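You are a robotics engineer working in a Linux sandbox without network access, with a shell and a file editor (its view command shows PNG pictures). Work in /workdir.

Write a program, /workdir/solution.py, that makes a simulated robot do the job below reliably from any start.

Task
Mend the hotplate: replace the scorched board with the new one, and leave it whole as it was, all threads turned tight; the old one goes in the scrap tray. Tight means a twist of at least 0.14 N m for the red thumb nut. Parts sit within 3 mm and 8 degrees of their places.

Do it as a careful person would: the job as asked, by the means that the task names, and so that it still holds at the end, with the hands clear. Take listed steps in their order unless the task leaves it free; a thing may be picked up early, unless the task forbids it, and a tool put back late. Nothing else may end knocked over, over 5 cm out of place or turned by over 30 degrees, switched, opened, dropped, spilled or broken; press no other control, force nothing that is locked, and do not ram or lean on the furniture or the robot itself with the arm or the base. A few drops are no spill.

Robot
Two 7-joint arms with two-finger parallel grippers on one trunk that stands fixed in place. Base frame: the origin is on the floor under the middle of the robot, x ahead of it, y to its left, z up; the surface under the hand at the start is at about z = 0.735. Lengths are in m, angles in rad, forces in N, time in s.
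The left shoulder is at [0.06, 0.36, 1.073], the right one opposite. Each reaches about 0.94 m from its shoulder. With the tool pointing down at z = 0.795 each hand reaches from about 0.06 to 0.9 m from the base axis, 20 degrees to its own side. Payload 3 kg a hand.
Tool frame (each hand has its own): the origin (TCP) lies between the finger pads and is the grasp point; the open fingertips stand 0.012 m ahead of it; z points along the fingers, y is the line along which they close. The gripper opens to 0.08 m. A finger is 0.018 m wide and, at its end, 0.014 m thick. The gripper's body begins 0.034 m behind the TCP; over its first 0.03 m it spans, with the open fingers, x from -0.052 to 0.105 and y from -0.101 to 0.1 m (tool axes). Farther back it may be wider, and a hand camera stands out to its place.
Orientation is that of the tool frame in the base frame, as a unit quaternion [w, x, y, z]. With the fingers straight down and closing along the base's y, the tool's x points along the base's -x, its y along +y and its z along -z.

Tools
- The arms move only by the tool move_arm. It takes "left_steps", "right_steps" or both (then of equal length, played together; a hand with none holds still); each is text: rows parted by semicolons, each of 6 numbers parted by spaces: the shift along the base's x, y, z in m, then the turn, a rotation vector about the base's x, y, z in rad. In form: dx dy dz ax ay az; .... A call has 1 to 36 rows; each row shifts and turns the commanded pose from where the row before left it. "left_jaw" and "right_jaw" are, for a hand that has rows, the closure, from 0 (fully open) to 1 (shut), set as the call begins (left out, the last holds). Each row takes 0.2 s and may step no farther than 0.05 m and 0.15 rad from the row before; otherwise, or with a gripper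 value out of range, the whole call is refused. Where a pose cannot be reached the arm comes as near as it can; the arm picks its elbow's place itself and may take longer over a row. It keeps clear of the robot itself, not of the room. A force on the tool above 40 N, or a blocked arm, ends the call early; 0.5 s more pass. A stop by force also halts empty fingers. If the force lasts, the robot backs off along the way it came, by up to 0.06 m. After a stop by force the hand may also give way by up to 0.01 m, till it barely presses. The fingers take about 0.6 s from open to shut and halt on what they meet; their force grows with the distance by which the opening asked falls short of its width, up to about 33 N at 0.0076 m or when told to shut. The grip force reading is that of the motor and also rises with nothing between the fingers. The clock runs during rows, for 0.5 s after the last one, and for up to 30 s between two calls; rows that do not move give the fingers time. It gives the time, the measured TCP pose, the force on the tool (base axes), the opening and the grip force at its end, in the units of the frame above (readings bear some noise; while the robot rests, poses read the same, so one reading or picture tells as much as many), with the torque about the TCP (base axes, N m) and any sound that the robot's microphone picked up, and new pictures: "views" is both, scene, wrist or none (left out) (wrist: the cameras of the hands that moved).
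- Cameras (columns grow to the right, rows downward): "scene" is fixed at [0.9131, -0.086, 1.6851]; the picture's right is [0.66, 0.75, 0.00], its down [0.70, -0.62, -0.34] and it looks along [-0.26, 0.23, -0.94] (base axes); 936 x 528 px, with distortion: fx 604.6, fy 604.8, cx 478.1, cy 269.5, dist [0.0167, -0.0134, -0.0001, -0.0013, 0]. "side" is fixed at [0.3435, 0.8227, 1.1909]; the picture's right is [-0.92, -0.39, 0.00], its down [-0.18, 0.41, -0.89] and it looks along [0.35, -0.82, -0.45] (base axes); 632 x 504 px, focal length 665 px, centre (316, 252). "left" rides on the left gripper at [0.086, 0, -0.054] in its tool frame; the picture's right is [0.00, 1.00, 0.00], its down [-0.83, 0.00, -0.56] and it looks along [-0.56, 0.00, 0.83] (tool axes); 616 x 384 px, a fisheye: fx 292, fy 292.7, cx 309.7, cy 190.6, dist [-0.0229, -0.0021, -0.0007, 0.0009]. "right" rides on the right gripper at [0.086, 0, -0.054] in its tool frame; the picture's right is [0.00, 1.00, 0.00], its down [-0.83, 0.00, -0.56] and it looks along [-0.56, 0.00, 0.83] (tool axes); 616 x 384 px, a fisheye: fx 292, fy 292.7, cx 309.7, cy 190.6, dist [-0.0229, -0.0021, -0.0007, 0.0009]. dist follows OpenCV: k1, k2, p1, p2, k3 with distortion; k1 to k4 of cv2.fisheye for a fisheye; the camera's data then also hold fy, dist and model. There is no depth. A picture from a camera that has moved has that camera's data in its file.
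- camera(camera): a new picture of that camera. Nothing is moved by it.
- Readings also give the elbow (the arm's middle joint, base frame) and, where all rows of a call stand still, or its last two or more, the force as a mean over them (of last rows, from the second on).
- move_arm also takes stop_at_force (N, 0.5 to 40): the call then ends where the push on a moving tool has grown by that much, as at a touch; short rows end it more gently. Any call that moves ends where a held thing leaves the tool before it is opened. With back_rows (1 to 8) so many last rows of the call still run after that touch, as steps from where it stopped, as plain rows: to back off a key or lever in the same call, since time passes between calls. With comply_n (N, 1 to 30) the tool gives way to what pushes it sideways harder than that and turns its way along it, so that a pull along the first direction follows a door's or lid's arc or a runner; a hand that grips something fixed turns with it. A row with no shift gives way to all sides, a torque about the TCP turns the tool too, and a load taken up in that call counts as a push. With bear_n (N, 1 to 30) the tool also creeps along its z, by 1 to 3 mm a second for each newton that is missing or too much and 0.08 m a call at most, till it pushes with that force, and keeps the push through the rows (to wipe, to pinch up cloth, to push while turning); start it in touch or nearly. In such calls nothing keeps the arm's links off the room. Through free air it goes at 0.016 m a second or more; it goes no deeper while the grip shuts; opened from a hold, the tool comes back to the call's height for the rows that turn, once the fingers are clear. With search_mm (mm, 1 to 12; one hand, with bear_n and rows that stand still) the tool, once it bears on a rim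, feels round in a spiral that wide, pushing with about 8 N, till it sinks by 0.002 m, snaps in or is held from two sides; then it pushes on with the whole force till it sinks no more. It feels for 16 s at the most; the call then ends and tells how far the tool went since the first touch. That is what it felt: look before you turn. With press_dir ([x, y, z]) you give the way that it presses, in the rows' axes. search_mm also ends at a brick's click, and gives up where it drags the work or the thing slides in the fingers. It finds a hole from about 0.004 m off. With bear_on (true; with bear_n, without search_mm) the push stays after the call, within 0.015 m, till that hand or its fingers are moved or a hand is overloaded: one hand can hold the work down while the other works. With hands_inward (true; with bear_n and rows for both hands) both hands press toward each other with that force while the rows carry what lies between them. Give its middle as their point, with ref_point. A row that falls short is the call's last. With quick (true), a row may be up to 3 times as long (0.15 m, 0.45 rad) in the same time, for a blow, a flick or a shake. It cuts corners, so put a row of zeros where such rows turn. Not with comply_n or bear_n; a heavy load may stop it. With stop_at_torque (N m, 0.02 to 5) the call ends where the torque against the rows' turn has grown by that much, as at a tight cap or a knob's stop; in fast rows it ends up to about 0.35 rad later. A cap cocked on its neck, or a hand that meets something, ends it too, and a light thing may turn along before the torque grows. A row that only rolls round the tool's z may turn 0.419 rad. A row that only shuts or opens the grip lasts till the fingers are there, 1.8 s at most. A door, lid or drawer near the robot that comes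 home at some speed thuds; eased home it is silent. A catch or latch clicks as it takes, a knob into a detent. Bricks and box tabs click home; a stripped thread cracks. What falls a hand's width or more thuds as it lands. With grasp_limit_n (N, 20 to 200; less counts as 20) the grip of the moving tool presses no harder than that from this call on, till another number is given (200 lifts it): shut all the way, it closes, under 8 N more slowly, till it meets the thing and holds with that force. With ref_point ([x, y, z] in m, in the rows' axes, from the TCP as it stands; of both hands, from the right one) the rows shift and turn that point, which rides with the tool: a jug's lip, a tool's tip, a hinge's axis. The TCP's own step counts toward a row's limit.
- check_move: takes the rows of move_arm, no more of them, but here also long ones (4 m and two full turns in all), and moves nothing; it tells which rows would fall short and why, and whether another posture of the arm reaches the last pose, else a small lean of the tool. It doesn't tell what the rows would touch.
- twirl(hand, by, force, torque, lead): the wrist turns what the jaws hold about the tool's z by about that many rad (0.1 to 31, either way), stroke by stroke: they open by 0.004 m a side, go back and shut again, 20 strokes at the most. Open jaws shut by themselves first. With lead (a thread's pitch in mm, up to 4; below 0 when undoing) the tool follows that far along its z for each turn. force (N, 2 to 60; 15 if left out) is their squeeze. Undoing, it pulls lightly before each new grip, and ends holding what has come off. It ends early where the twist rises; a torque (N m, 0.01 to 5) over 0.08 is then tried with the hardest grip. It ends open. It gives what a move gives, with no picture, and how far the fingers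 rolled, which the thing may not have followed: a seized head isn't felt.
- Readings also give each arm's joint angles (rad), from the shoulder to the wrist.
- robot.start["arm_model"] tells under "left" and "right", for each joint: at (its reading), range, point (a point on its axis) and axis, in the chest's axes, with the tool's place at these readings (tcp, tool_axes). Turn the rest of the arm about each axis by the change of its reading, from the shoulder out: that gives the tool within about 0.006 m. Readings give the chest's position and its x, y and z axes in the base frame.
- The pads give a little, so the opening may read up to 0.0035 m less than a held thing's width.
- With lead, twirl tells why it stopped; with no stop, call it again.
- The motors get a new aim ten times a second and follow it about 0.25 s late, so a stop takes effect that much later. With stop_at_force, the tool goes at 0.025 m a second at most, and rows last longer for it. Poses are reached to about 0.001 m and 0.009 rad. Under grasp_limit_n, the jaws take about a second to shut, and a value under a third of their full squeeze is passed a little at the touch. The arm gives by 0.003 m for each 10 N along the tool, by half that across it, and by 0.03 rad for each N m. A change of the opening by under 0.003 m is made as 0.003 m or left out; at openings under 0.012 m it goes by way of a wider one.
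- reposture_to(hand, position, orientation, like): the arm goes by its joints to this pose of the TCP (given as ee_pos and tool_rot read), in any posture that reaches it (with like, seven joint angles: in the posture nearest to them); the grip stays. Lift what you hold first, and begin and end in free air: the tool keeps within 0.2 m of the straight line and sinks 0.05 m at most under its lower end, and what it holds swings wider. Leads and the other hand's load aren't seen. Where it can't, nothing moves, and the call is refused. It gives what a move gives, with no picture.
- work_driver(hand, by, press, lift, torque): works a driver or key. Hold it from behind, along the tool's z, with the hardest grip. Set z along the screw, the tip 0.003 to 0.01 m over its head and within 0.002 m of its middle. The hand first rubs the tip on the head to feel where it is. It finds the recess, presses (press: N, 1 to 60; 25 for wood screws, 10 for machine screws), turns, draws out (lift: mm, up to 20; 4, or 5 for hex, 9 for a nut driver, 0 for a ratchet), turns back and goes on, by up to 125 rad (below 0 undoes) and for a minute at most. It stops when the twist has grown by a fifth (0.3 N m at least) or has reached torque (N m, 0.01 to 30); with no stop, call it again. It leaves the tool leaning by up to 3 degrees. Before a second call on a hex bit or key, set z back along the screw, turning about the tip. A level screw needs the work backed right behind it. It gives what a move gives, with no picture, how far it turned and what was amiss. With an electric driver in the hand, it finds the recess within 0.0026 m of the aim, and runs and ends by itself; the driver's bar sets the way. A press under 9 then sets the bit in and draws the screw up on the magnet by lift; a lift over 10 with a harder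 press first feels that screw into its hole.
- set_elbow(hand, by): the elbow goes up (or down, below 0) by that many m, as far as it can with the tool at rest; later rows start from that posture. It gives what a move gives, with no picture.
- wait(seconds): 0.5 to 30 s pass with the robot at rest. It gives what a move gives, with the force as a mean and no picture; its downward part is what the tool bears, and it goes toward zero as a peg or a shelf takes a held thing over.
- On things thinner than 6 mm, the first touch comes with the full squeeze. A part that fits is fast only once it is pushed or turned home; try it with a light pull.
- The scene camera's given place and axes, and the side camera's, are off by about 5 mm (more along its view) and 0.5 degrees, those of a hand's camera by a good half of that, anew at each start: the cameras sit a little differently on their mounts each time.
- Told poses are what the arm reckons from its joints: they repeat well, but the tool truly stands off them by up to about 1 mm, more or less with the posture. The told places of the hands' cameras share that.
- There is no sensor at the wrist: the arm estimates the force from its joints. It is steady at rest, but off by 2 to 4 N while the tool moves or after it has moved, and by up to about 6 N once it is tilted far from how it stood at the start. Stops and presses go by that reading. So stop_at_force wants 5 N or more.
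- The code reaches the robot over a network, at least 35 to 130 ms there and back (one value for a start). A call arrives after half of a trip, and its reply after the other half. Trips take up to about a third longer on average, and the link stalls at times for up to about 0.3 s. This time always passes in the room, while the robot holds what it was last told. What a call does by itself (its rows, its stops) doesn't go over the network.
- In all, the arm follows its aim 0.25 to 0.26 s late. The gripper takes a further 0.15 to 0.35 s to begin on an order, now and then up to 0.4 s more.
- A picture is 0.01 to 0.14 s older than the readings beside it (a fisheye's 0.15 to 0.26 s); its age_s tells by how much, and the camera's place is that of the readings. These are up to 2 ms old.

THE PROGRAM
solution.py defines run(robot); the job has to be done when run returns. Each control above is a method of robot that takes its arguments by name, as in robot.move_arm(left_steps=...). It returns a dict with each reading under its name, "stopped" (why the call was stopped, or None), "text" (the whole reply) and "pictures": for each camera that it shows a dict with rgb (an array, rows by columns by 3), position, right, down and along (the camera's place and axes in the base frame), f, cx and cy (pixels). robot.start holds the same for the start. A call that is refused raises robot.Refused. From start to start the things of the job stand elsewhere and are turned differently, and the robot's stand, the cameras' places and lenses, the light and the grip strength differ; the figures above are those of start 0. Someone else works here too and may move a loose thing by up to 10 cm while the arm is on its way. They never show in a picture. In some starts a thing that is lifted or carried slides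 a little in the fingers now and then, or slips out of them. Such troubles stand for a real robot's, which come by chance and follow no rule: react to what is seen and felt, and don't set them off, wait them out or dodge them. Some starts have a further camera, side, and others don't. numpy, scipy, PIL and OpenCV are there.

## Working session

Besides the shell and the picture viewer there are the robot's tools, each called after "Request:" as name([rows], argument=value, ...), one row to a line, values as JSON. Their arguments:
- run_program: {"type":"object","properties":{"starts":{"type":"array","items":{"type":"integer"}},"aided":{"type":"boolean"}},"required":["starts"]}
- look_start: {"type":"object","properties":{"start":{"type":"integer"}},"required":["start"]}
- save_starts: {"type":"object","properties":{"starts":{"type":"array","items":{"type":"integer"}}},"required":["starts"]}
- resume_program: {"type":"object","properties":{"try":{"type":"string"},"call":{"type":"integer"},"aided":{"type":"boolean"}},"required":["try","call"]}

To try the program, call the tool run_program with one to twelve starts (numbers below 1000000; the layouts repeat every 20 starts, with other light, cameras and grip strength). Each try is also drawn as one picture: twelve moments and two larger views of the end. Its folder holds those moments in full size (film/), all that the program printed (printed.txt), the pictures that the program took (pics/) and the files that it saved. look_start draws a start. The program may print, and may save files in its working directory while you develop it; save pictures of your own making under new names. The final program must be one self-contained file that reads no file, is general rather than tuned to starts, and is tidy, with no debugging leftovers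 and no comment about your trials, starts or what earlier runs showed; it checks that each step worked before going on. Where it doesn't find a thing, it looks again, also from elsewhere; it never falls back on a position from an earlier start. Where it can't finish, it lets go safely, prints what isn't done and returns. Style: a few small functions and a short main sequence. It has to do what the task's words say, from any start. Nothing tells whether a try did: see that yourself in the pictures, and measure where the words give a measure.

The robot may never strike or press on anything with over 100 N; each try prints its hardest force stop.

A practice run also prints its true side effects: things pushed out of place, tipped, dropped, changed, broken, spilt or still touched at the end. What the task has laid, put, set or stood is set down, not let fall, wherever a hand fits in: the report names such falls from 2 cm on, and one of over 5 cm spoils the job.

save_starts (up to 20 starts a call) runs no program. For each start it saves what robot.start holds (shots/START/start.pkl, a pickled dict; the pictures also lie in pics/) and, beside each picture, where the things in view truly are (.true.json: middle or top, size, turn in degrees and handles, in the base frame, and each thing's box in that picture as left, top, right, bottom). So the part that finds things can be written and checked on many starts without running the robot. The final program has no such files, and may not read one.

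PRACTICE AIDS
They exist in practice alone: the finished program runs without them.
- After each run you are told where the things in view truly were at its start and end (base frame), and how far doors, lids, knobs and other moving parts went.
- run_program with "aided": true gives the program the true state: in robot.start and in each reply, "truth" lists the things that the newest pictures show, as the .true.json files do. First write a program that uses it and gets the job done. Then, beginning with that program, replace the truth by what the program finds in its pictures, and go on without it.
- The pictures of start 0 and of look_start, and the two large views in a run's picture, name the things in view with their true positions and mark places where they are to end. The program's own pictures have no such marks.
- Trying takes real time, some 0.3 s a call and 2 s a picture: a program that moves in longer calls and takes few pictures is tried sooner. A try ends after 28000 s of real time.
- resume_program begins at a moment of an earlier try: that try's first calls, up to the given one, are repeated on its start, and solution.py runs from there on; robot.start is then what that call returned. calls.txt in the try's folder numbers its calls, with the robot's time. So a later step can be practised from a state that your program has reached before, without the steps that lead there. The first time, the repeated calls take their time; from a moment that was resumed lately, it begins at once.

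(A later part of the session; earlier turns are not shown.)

```bash
cd /workdir; grep -h TIGHT runs/024_*/log.txt | cut -c1-260; echo; grep TROUBLE runs/024_*/log.txt; wc -l src/*.py
```

```text
TIGHT thumb nut 1 m0 -0.03 0.9:-0.01 2.0:0.13 3.0:0.19 4.5:0.20 5.5:0.21 6.6:0.03 7.6:0.22
TIGHT thumb nut 2 m0 0.27 0.6:-0.02 2.0:0.11 3.0:0.06 4.4:0.01 5.4:-0.05 6.5:0.07 7.7:0.15
TIGHT thumb nut 3 m0 -0.11 1.1:0.22 2.2:0.25 3.2:0.19 4.3:0.33 5.5:0.33 6.8:0.44 7.8:0.40
TIGHT thumb nut 1 m0 -0.01 1.0:0.16 2.3:0.18 3.3:0.13 4.5:0.05 5.7:-0.02 6.7:0.03 8.0:-0.02
TIGHT thumb nut 2 m0 0.21 1.1:0.05 2.0:0.12 3.4:0.03 4.6:0.02 5.6:0.04 7.0:0.02 7.9:0.13
TIGHT thumb nut 3 m0 0.04 0.7:0.08 1.8:0.22 2.9:0.14 4.3:0.09 5.4:-0.03 6.7:0.04 7.6:-0.03
TIGHT thumb nut 1 m0 0.01 0.6:-0.03 1.9:0.11 3.2:0.03 4.1:0.23 5.3:0.19 6.4:0.36 7.8:0.11
TIGHT thumb nut 2 m0 0.10 1.0:-0.03 2.0:0.04 3.6:-0.09 4.6:-0.04 5.6:0.07 6.7:0.00 7.9:-0.03
TIGHT thumb nut 3 m0 0.06 0.7:0.06 2.2:0.11 3.1:0.18 4.5:0.12 5.2:0.09 6.7:0.20 7.8:0.03
TIGHT thumb nut 1 m0 0.11 0.8:0.17 1.9:0.22 3.2:0.12 4.3:0.17 5.4:0.27 6.6:0.16 7.7:0.06
TIGHT thumb nut 2 m0 0.20 0.8:0.02 2.3:-0.03 3.2:-0.04 4.3:0.00 5.5:-0.12 6.7:-0.06 7.9:-0.02
TIGHT thumb nut 3 m0 0.03 1.1:0.16 2.2:0.13 3.4:0.15 4.5:0.10 5.7:0.11 6.6:0.15 8.0:0.10
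TIGHT thumb nut 1 m0 -0.07 0.8:0.20 2.0:0.12 3.0:0.08 4.1:0.07 5.4:0.13 6.7:0.19 7.6:0.14
TIGHT thumb nut 2 m0 -0.01 0.8:0.10 2.1:0.04 3.1:0.05 4.5:0.12 5.4:0.12 6.8:0.08 7.6:0.18
TIGHT thumb nut 3 m0 0.05 0.9:0.06 1.9:0.12 3.2:0.13 4.3:0.05 5.4:0.10 6.5:0.05 7.8:0.02
TIGHT thumb nut 1 m0 0.09 0.9:0.08 2.0:0.11 3.4:0.08 4.4:0.07 5.5:0.11 6.9:0.11 7.8:0.16
TIGHT thumb nut 2 m0 0.09 0.8:0.17 1.9:0.08 3.0:0.03 4.3:0.10 5.4:0.07 6.7:0.05 7.6:0.17
TIGHT thumb nut 3 m0 0.19 1.1:-0.01 2.0:0.05 3.6:-0.03 4.4:-0.05 5.7:0.07 6.7:0.04 8.0:0.00
TIGHT thumb nut 1 m0 -0.01 1.0:0.14 1.9:0.14 2.9:0.18 4.3:0.13 5.3:0.31 6.6:0.24 7.6:0.22
TIGHT thumb nut 2 m0 0.01 1.1:0.20 2.1:0.13 3.4:0.10 4.5:0.02 5.9:0.13 6.7:0.05 8.2:0.02
TIGHT thumb nut 3 m0 -0.02 0.9:0.10 2.1:-0.05 3.1:0.13 4.5:0.16 5.4:0.11 6.7:0.17 7.9:0.19
TIGHT thumb nut 1 m0 0.22 1.2:0.06 2.2:0.09 3.4:0.05 4.6:0.05 5.7:0.07 6.9:0.05 8.1:0.15
TIGHT thumb nut 2 m0 0.31 0.9:0.15 2.3:0.04 3.3:0.06 4.2:-0.03 5.5:-0.10 6.8:-0.08 7.7:-0.06
TIGHT thumb nut 3 m0 0.12 1.0:0.05 2.1:0.08 3.3:0.03 4.4:0.08 5.4:0.17 6.7:0.15 7.7:0.08
TIGHT thumb nut 1 m0 0.06 1.1:0.02 2.1:-0.04 3.6:-0.03 4.4:-0.03 5.7:-0.04 6.9:0.07 7.8:0.03
TIGHT thumb nut 2 m0 -0.20 1.0:0.16 2.3:0.07 3.2:0.15 4.4:0.12 5.8:0.21 6.7:0.18 7.9:0.30
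TIGHT thumb nut 3 m0 0.19 0.8:0.11 2.2:0.06 3.2:-0.01 4.4:0.00 5.7:0.07 6.6:0.14 7.8:0.04
TIGHT thumb nut 1 m0 -0.13 0.9:0.02 2.3:0.13 3.2:0.21 4.5:0.21 5.5:0.20 6.7:0.15 8.0:0.13
TIGHT thumb nut 2 m0 -0.03 0.8:0.01 2.2:0.04 3.0:0.08 4.5:0.13 5.3:0.16 6.7:0.08 7.7:0.22
TIGHT thumb nut 3 m0 0.03 0.6:0.16 1.9:0.17 3.2:0.29 4.2:0.36 5.4:0.40 6.3:0.34 7.7:0.19
TIGHT thumb nut 1 m0 -0.08 1.0:0.16 2.1:0.21 3.2:0.14 4.4:0.14 5.8:0.11 6.7:0.11 7.9:-0.05
TIGHT thumb nut 2 m0 0.13 0.8:0.10 2.1:-0.02 3.2:-0.05 4.5:-0.06 5.6:-0.05 6.6:-0.06 7.9:0.04
TIGHT thumb nut 3 m0 -0.06 0.8:0.19 2.1:0.18 3.4:0.23 4.2:0.33 5.7:0.23 6.7:0.23 7.8:0.16
TIGHT thumb nut 1 m0 0.16 0.7:0.07 2.0:-0.08 2.8:0.05 4.1:-0.01 5.5:0.05 6.4:0.08 7.6:0.02
TIGHT thumb nut 2 m0 0.25 0.8:-0.05 2.1:-0.10 3.4:-0.22 4.5:0.01 5.4:-0.03 6.8:-0.04 7.6:-0.07
TIGHT thumb nut 3 m0 0.00 0.9:0.08 2.0:0.17 3.1:0.22 4.2:0.23 5.3:0.21 6.6:0.25 7.6:0.21

runs/024_start123/log.txt:  !! TROUBLE in take_hold: the fingers missed the heat sensor
runs/024_start123/log.txt:  !! TROUBLE in lower: the heat sensor slipped out of the fingers
runs/024_start134/log.txt:  !! TROUBLE in take_hold: the fingers missed the air duct
runs/024_start135/log.txt:  !! TROUBLE in take_hold: the fingers missed the thumb nut 2
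   96 src/a_base.py
   36 src/b_cal.py
  106 src/c_fit.py
   14 src/d_map.py
  131 src/e_hand.py
  413 src/f_job.py
  796 total
```

```bash
cd /workdir; cat src/a_base.py src/b_cal.py src/c_fit.py
```

```text
import itertools
from collections import namedtuple
from dataclasses import dataclass

import cv2
import numpy as np
from scipy import ndimage
from scipy.optimize import least_squares
from scipy.spatial.transform import Rotation

TABLE = 0.735
TRAVEL = 0.835  # height of the TCP at which a held part clears the hotplate
REACH = 0.785  # from the shoulder, with the tool pointing down
UP = np.array([0.0, 0.0, 1.0])
LEVEL = (0.0, 0.0)  # a lean: by how much a thing's top is tipped toward x and y


class Trouble(Exception):
    """A step that did not work."""


# ---------------------------------------------------------------- geometry (a pose is x, y, z, yaw)

def rot(vector):
    return Rotation.from_rotvec(vector).as_matrix()


def about_z(yaw):
    return rot([0.0, 0.0, yaw])


def wrap(angle, period=2 * np.pi):
    return (angle + period / 2) % period - period / 2


def compose(frame, local):
    return np.r_[frame[:3] + about_z(frame[3]) @ local[:3], frame[3] + local[3]]


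def inverse(pose):
    return -np.r_[about_z(-pose[3]) @ pose[:3], pose[3]]


def at_height(pose, z):
    return np.array([pose[0], pose[1], z, pose[3]])


def apart(first, second):
    return np.linalg.norm(first[..., :2] - second[:2], axis=-1)


def lattice(centre, half, cell, z):
    """Points of a level grid, indexed [x, y]."""
    xs, ys = (np.arange(-h, h, cell) + c for c, h in zip(centre, np.broadcast_to(half, 2)))
    return np.stack(np.broadcast_arrays(xs[:, None], ys[None, :], z), -1)


# ---------------------------------------------------------------- seeing

class View:
    """A picture of a fisheye hand camera; `mount` corrects the camera's told place."""

    def __init__(self, picture, mount):
        self.picture, self.rgb = picture, cv2.GaussianBlur(picture["rgb"].astype(np.float32), (0, 0), 0.6)
        told = Rotation.from_matrix(np.array([picture[k] for k in ("right", "down", "along")]).T).as_matrix()
        self.origin, self.axes = picture["position"] + told @ mount[:3], told @ rot(mount[3:])
        self.focal = np.array([picture["f"], picture["fy"]])
        self.centre = np.array([picture["cx"], picture["cy"]])

    def bend(self, angle):
        return np.polyval([*self.picture["dist"][3::-1], 1.0], angle**2)

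    def pixels(self, points):
        local = (points - self.origin) @ self.axes
        radius = np.hypot(local[..., 0], local[..., 1]) + 1e-12
        angle = np.arctan2(radius, local[..., 2])
        return local[..., :2] * (angle * self.bend(angle) / radius)[..., None] * self.focal + self.centre

    def on_plane(self, pixels, z):
        flat = (pixels - self.centre) / self.focal
        angle = radius = np.linalg.norm(flat, axis=-1, keepdims=True) + 1e-12
        for _ in range(5):
            angle = radius / self.bend(angle)
        ray = np.concatenate([flat / radius * np.sin(angle), np.cos(angle)], -1) @ self.axes.T
        return self.origin + ray * (z - self.origin[2]) / ray[..., 2:]

    def colours(self, points):
        pixels = self.pixels(points).astype(np.float32)
        return cv2.remap(self.rgb, pixels, None, cv2.INTER_LINEAR, borderMode=cv2.BORDER_REPLICATE)

    def sees(self, points, slant=2.2):
        """Which points lie in the picture, clear of the fingers and not too aslant."""
        column, row = np.moveaxis(self.pixels(points), -1, 0)
        ray = points - self.origin
        steep = np.linalg.norm(ray, axis=-1) < -slant * ray[..., 2]
        return steep & (row > 6) & (row < 262) & (np.hypot(column - 308, row - 192) < 290)


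def table_matches(views, centre, cell=0.0008):
    """Pixels of the same spots of the table's pattern in each pair of views."""
    points = lattice(centre, 0.22, cell, TABLE)
    flats = []
    for view in views:
        grey = view.colours(points).mean(2)
        seen = view.sees(points).astype(np.float32)
        level = cv2.blur(grey * seen, (91, 91)) / (cv2.blur(seen, (91, 91)) + 1e-6) + 1
        flats.append((np.clip(95 * cv2.GaussianBlur(grey, (0, 0), 1.2) / level, 0, 255).astype(np.uint8), seen > 0))
    for i, j in itertools.combinations(range(len(views)), 2):
        (first, seen), (second, also) = flats[i], flats[j]
        shared = cv2.erode((seen & also).astype(np.uint8), np.ones((19, 19)))
        here = cv2.goodFeaturesToTrack(first, 200, 0.08, 20, mask=shared, blockSize=9)
        if here is None:
            continue
        there, found, error = cv2.calcOpticalFlowPyrLK(first, second, here, None, winSize=(19, 19), maxLevel=2)
        good = (found[:, 0] > 0) & (error[:, 0] < 10)
        spots = (points[0, 0] + np.c_[each[good, 0, ::-1] * cell, np.zeros(good.sum())] for each in (here, there))
        yield [(k, views[k].pixels(spot)) for k, spot in zip((i, j), spots)]


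def calibrate(pictures, centre):
    """The camera's true place on its mount: the one with which all pictures agree on the table."""
    def gaps(mount):
        views = [View(picture, mount) for picture in pictures]
        ends = [[views[k].on_plane(pixels, TABLE)[:, :2] for k, pixels in pair] for pair in matches]
        return np.concatenate([a - b for a, b in ends]).ravel()

    mount = np.zeros(6)
    for scales in ((0.003, 0.0006), (0.0002,)):
        matches = list(table_matches([View(picture, mount) for picture in pictures], centre))
        for scale in scales:
            mount = least_squares(gaps, mount, loss="cauchy", f_scale=scale, x_scale=0.001, gtol=1e-12).x
    return mount, np.sum(np.abs(gaps(mount)) < 0.0004) // 2, np.median(np.abs(gaps(mount)))


# An outline is a list of edge points, given in mm in the thing's own frame. A row holds: place (2),
# outward normal (2), height where the edge faces the camera and where it faces away (2), and the
# colour step from outside to inside (3; zeros for a step of any kind).
RED, GREEN, ORANGE, LIGHT, ANY = np.array([[.5, -1.4, .9], [-.6, 1, -.4], [.8, -.1, -.7], [.3, .3, .3], [0, 0, 0]])


def edges(places, normals, z, tint):
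    places, normals = np.asarray(places) / 1000, np.asarray(normals)
    rest = np.tile([*np.broadcast_to(z, 2) / 1000, *tint], (len(places), 1))
    return np.c_[places.real, places.imag, normals.real, normals.imag, rest]


def ring(radius, z, tint, count, centre=0j, growth=0.0):
    turns = (np.arange(count) + 0.5) / count
    normals = np.exp(2j * np.pi * turns)
    return edges(centre + (radius + growth * turns) * normals, normals, z, tint)


def box(length, width, z, tint, spacing, centre=0j):
    sides = []
    for normal, depth, span in ((1, length, width), (1j, width, length), (-1, length, width), (-1j, width, length)):
        count = round(span / spacing)
        along = ((np.arange(count) + 0.5) / count - 0.5) * span
        sides.append(edges(centre + normal * (depth / 2 + 1j * along), np.full(count, normal + 0j), z, tint))
    return np.vstack(sides)


def joined(*outlines):
    return np.vstack(outlines)


def placed(outline, centre, z=0.0):
    return outline + np.r_[centre.real, centre.imag, 0, 0, z, z, 0, 0, 0] / 1000


POSTS = 82 * np.exp(2j * np.pi * np.arange(3) / 3)
NUT = joined(ring(10.8, (3, 11.8), RED, 40), ring(3, 11.8, ANY, 16))
SENSOR = joined(ring(12, (0.3, 11.2), ANY, 24), ring(12, 11.2, LIGHT, 32), ring(5.2, 13, ANY, 16))
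WINDING = joined(ring(63.1, 6.8, ORANGE, 48, growth=2.6), ring(21.1, 6.8, -ORANGE, 16, growth=2.6))
COIL = joined(WINDING, ring(17, 18, ANY, 16), ring(6, 18, -LIGHT, 12),
              *(ring(radius, 7, ANY, 20, lug) for lug in POSTS for radius in (3.8, 9)))
DUCT = box(40, 32, (20.3, 21.5), ANY, 3)
BOARD = joined(box(100, 58, 1.6, GREEN, 4, 20 + 4j), box(14, 29, 15.6, ANY, 5, 53 - 3.5j),
               box(36, 24, 19.6, LIGHT, 5), *(ring(3, 1.6, -GREEN, 8, x + 25j) for x in (-24, 64)))
TRAY = box(150, 110, (0, 22), ORANGE, 10)
STUD = joined(ring(2.5, (43, 50), LIGHT, 24), ring(1.5, 52, LIGHT, 8))
FITTINGS = joined(box(16, 30, 18, LIGHT, 4, -82), ring(32, 21.5, LIGHT, 20, 120 + 46j), ring(12, 21, LIGHT, 10, 120 + 46j))
HOUSING = box(260, 180, 25, ANY, 20, 30)
LEANS = list(itertools.product(np.linspace(-0.45, 0.45, 7), repeat=2))
Fit = namedtuple("Fit", "score pose lean")


def agreement(view, outline, poses, gap):
    """How well the view shows the outline, from -1 to 1, at each pose with the lean (x, y) of its top."""
    centre, spin, lean = poses[:, :1] + 1j * poses[:, 1:2], np.exp(1j * poses[:, 3:4]), poses[:, 4:5] + 1j * poses[:, 5:]
    arm, normal = spin * (outline[:, 0] + 1j * outline[:, 1]), spin * (outline[:, 2] + 1j * outline[:, 3])
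    facing = np.cos(np.angle(normal / (complex(*view.origin[:2]) - centre - arm)))
    height = outline[:, 4] + (outline[:, 5] - outline[:, 4]) * np.clip(0.5 - 1.5 * facing, 0, 1)
    dip = (arm * lean.conj()).real
    flat, z = centre + arm + lean * (height - outline[:, 5].max() - dip / 2), poses[:, 2:3] + height - dip
    inner, outer = (view.colours(np.stack([p.real, p.imag, z], -1)) for p in (flat - gap * normal, flat + gap * normal))
    step, tint = inner - outer, outline[:, 6:]
    strength = np.where(tint.any(1), (step * tint).sum(-1), 0.4 * np.linalg.norm(step, axis=-1))
    return (strength / (np.abs(strength) + 15)).mean(1)


def extent(outline):
    return np.hypot(*outline[:, :2].T).max()


def refine(views, outline, pose, gap, free):
    """Climbs from a rough pose and lean to the best nearby; `free` tells which of the six may change."""
    moves = np.array(list(itertools.product(*((0, -1, 1) if f else (0,) for f in free))))
    moves = moves / np.repeat([1, extent(outline)], 3)
    pixel = np.linalg.norm(views[0].origin - pose[:3]) / views[0].focal[0]
    step = gap / 2
    while step > 0.00004:
        for _ in range(4):
            poses = pose + step * moves
            best = sum(agreement(view, outline, poses, max(2 * step, pixel)) for view in views).argmax()
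            pose = poses[best]
            if best == 0:
                break
        step /= 1.6
    return Fit(np.mean([agreement(view, outline, pose[None], 2 * pixel) for view in views]), pose[:4], pose[4:])


def search(views, outline, pose, reach, turn, gap, rises=(0,), taken=(), leans=(LEVEL,)):
    """The best fit of an outline within `reach`, `turn` and `rises` of a pose, and away from the poses `taken`."""
    size = extent(outline)
    spots = np.vstack([lattice(pose[:2], reach, 1.3 * gap, pose[2] + rise).reshape(-1, 3) for rise in rises])
    for other in taken:
        spots = spots[apart(spots, other) > min(size, 0.03)]
    steps = int(turn * size / gap / 1.5)
    yaws = pose[3] + np.arange(-steps, steps + 1) * turn / max(steps, 1)
    poses = np.vstack([np.c_[spots, np.tile([yaw, *lean], (len(spots), 1))] for yaw in yaws for lean in leans])
    sparse = outline[::max(1, len(outline) // 36)]
    scores = [sum(agreement(view, sparse, chunk, gap) for view in views)
              for chunk in np.array_split(poses, len(poses) // 2000 + 1)]
    poses, fits = poses[np.argsort(-np.concatenate(scores))[:2000]], []
    while len(poses) and len(fits) < 6:
        fits.append(refine(views, outline, poses[0], gap, (1, 1, len(views) > 1, turn, *[np.any(leans)] * 2)))
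        poses = poses[np.abs((poses - poses[0]) * np.repeat([1, size], 3)).max(1) > 2 * gap]
    return max(fits, key=lambda fit: fit.score)
```

```bash
cd /workdir; cat src/d_map.py src/e_hand.py
```

```text
def bare_table(views, points):
    """Where the table is bare: two views agree on its pattern there, and nothing plain or green covers it."""
    flats = [(cv2.GaussianBlur(view.colours(points), (0, 0), 0.7), view.sees(points)) for view in views]
    bare, near = np.zeros(points.shape[:2], bool), np.ones((3, 3))
    for (first, seen), (second, also) in itertools.combinations(flats, 2):
        a, b = np.log(first + 15), np.log(second + 15)
        a -= cv2.blur(np.clip(a - b, -0.4, 0.4), (21, 21))
        differs = np.maximum(a - cv2.dilate(b, near), cv2.erode(b, near) - a).max(2) > 0.13
        plain = ndimage.distance_transform_edt(cv2.morphologyEx(b, cv2.MORPH_GRADIENT, near).max(2) < 0.2) > 13
        covered = cv2.dilate(plain.astype(np.uint8), np.ones((29, 29))) | (second @ GREEN > 0.16 * second.mean(2))
        bare |= seen & also & ~ndimage.binary_dilation(differs | (covered > 0), near, 3)
    return bare


# ---------------------------------------------------------------- moving

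class Hand:
    """An arm with its gripper pointing down. At yaw 0 its camera looks down and ahead."""

    def __init__(self, robot, side):
        self.robot, self.side, self.sign = robot, side, 1 if side == "left" else -1
        self.shoulder = np.array([0.06, 0.36 * self.sign])
        self.mount, self.load, self.aimed_tilt = np.zeros(6), None, np.zeros(3)
        self.note(robot.start)
        self.aim = self.pose

    def note(self, reply):
        self.reply, self.opening, self.joints = reply, reply[f"{self.side}_opening"], reply[f"{self.side}_joint angles"]
        position = np.array(reply[f"{self.side}_ee_pos"])
        axes = Rotation.from_quat(np.roll(reply[f"{self.side}_tool_rot"], -1)).as_matrix()
        self.tilt = np.cross(axes[:, 2], UP)
        across = rot(-self.tilt) @ axes[:, 1]
        rough = self.bearing(position) + self.sign * self.joints[6]
        self.pose = np.r_[position, rough + wrap(np.arctan2(-across[0], across[1]) - rough)]

    def bearing(self, position):
        return np.arctan2(*(position[:2] - self.shoulder)[::-1])

    def reaches(self, pose, stretch=0.0):
        return apart(pose, self.shoulder) <= REACH + stretch

    def holds(self, part):
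        return abs(self.opening - part.width + 0.001) < 0.002

    def play(self, rows, width=None, **options):
        options[f"{self.side}_steps"] = ";".join(" ".join(f"{value:.6f}" for value in row) for row in rows)
        if width is not None:
            options[f"{self.side}_jaw"] = 1 - width / 0.08
        self.note(self.robot.move_arm(**options))

    def grip(self, width):
        self.play(np.zeros((1, 6)), width)

    def heard(self, sound):
        return sound in self.reply.get("heard", "")

    def weight(self):
        return -self.reply[f"{self.side}_wrist_force"][2]

    def go(self, pose, step=0.04, width=None, force=None):
        """Goes straight to a pose; with `force`, a touch may end the move. Tells whether it arrived."""
        shift = pose - self.aim
        tilt = self.tilt if np.linalg.norm(self.tilt - self.aimed_tilt) > 0.012 else self.aimed_tilt
        turn = np.hypot(shift[3], 3 * np.linalg.norm(tilt - self.aimed_tilt))
        count = int(np.clip(np.ceil(max(np.linalg.norm(shift[:3]) / step, turn / (0.14 if force else 0.4))), 1, 36))
        path = (Rotation.from_rotvec(np.linspace(tilt, self.aimed_tilt, count + 1))
                * Rotation.from_rotvec(np.linspace(0 * UP, shift[3] * UP, count + 1)))
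        rows = np.c_[np.tile(shift[:3] / count, (count, 1)), (path[1:] * path[:-1].inv()).as_rotvec()]
        self.play(rows, width, **({"stop_at_force": force} if force else {"quick": bool(turn / count > 0.14)}))
        arrived = not self.reply["stopped"] and np.abs((self.pose - pose) * [1, 1, 1, 0.1]).max() < 0.006
        self.aim = pose if arrived else self.pose
        if self.load and not self.holds(self.load):
            raise Trouble(f"the {self.load.name} slipped out of the fingers")
        if not arrived and not force:
            raise Trouble(f"the {self.side} hand did not arrive ({self.reply['stopped']})")
        return arrived

    def rise(self, by, step, force=None):
        self.go(at_height(self.aim, self.aim[2] + by), step, force=force)

    def travel(self, pose, width=None, lean=LEVEL):
        """Goes to a pose over the top of everything, with the wrist inside its range. Far out, the tool leans."""
        middle = self.bearing(pose) - 0.8 * self.sign
        pose = np.r_[pose[:3], middle + wrap(pose[3] - middle)]
        far = np.abs((pose - self.aim) * [1, 1, 0, 0.05]).max() > 0.015
        if far and self.aim[2] < TRAVEL - 0.003:
            self.go(at_height(self.aim, TRAVEL), 0.02)
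        beyond = np.clip(apart(pose, self.shoulder) - REACH - 0.008, 0, 0.07)
        self.aimed_tilt = np.cross(UP, [*(lean + 7 * beyond * (self.shoulder - pose[:2])), 0])
        if far and pose[2] < TRAVEL:
            self.go(at_height(pose, TRAVEL), width=width)
        self.go(pose, width=width)

    def straighten(self):
        """Brings the elbow back over the arm when it has wandered to one side."""
        if abs(self.joints[2]) > 1.1:
            self.play([[0, 0, (1.0 - self.pose[2]) / 6, 0, 0, 0]] * 6)
            yaw = float(self.bearing(self.pose))
            self.note(self.robot.reposture_to(
                hand=self.side, position=[*(self.shoulder + 0.55 * np.array([np.cos(yaw), np.sin(yaw)])).tolist(), 1.0],
                orientation=[0, -float(np.sin(yaw / 2)), float(np.cos(yaw / 2)), 0],
                like=[-self.sign * yaw, 0.3, 0, 1.9, 0, 1, 0]))
            self.aim = self.pose

    def descend(self, z, step):
        """Goes down to a height or until something is firmly in the way; tells how far short it fell."""
        goal = at_height(self.aim, z)
        for _ in range(5):
            before = self.pose[2]
            if self.go(goal, step, force=7) or before - self.pose[2] < 0.001:
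                break
        return self.pose[2] - z

    def look_from(self, x, y, z, yaw=0.0):
        """A view from the given pose of the TCP, or from the nearest one in reach."""
        self.straighten()
        out, reach = np.array([x, y]) - self.shoulder, REACH - max(z - TRAVEL, 0) / 6
        self.travel(np.r_[self.shoulder + out * min(1, reach / np.linalg.norm(out)), z, yaw], 0.08)
        self.note(self.robot.wait(seconds=0.7))
        self.aim = self.aim + 0.3 * (self.pose - self.aim)
        return View(self.robot.camera(camera=self.side)["pictures"][self.side], self.mount)

    def look_round(self, place, z, back, turns):
        """Views of a place from several sides, with the TCP `back` short of it."""
        yaws = self.bearing(place) + self.sign * np.array(turns)
        return [self.look_from(place[0] - back * np.cos(yaw), place[1] - back * np.sin(yaw), z, yaw) for yaw in yaws]

    def twirl(self, **options):
        self.note(self.robot.twirl(hand=self.side, force=30, **options))
        self.aim = self.pose
        return self.reply["stopped"] or "", abs(self.reply["fingers rolled"])

    def rest(self):
        self.travel(np.array([0.40, 0.45 * self.sign, 1.0, 0.0]), 0.08)

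    def calibrate(self, x, y):
        stops = [(0.04, -0.04, 0.86, 0), (0, 0, 0.86, 1.5), (0, 0, 0.805, 0.3), (0.04, 0.04, 0.86, -0.6),
                 (0, 0, 0.86, -1.5), (0, 0, 0.805, -3.0), (0, 0, 0.93, -1.5)]
        pictures = [self.look_from(x + dx, y + dy, z, self.sign * yaw).picture for dx, dy, z, yaw in stops]
        self.mount, agreeing, _ = calibrate(pictures, (x, y))
        if agreeing < 40 or np.abs(self.mount[:3]).max() > 0.015:
            self.mount = np.zeros(6)
            raise Trouble(f"the {self.side} camera's pictures do not agree on the table")
```

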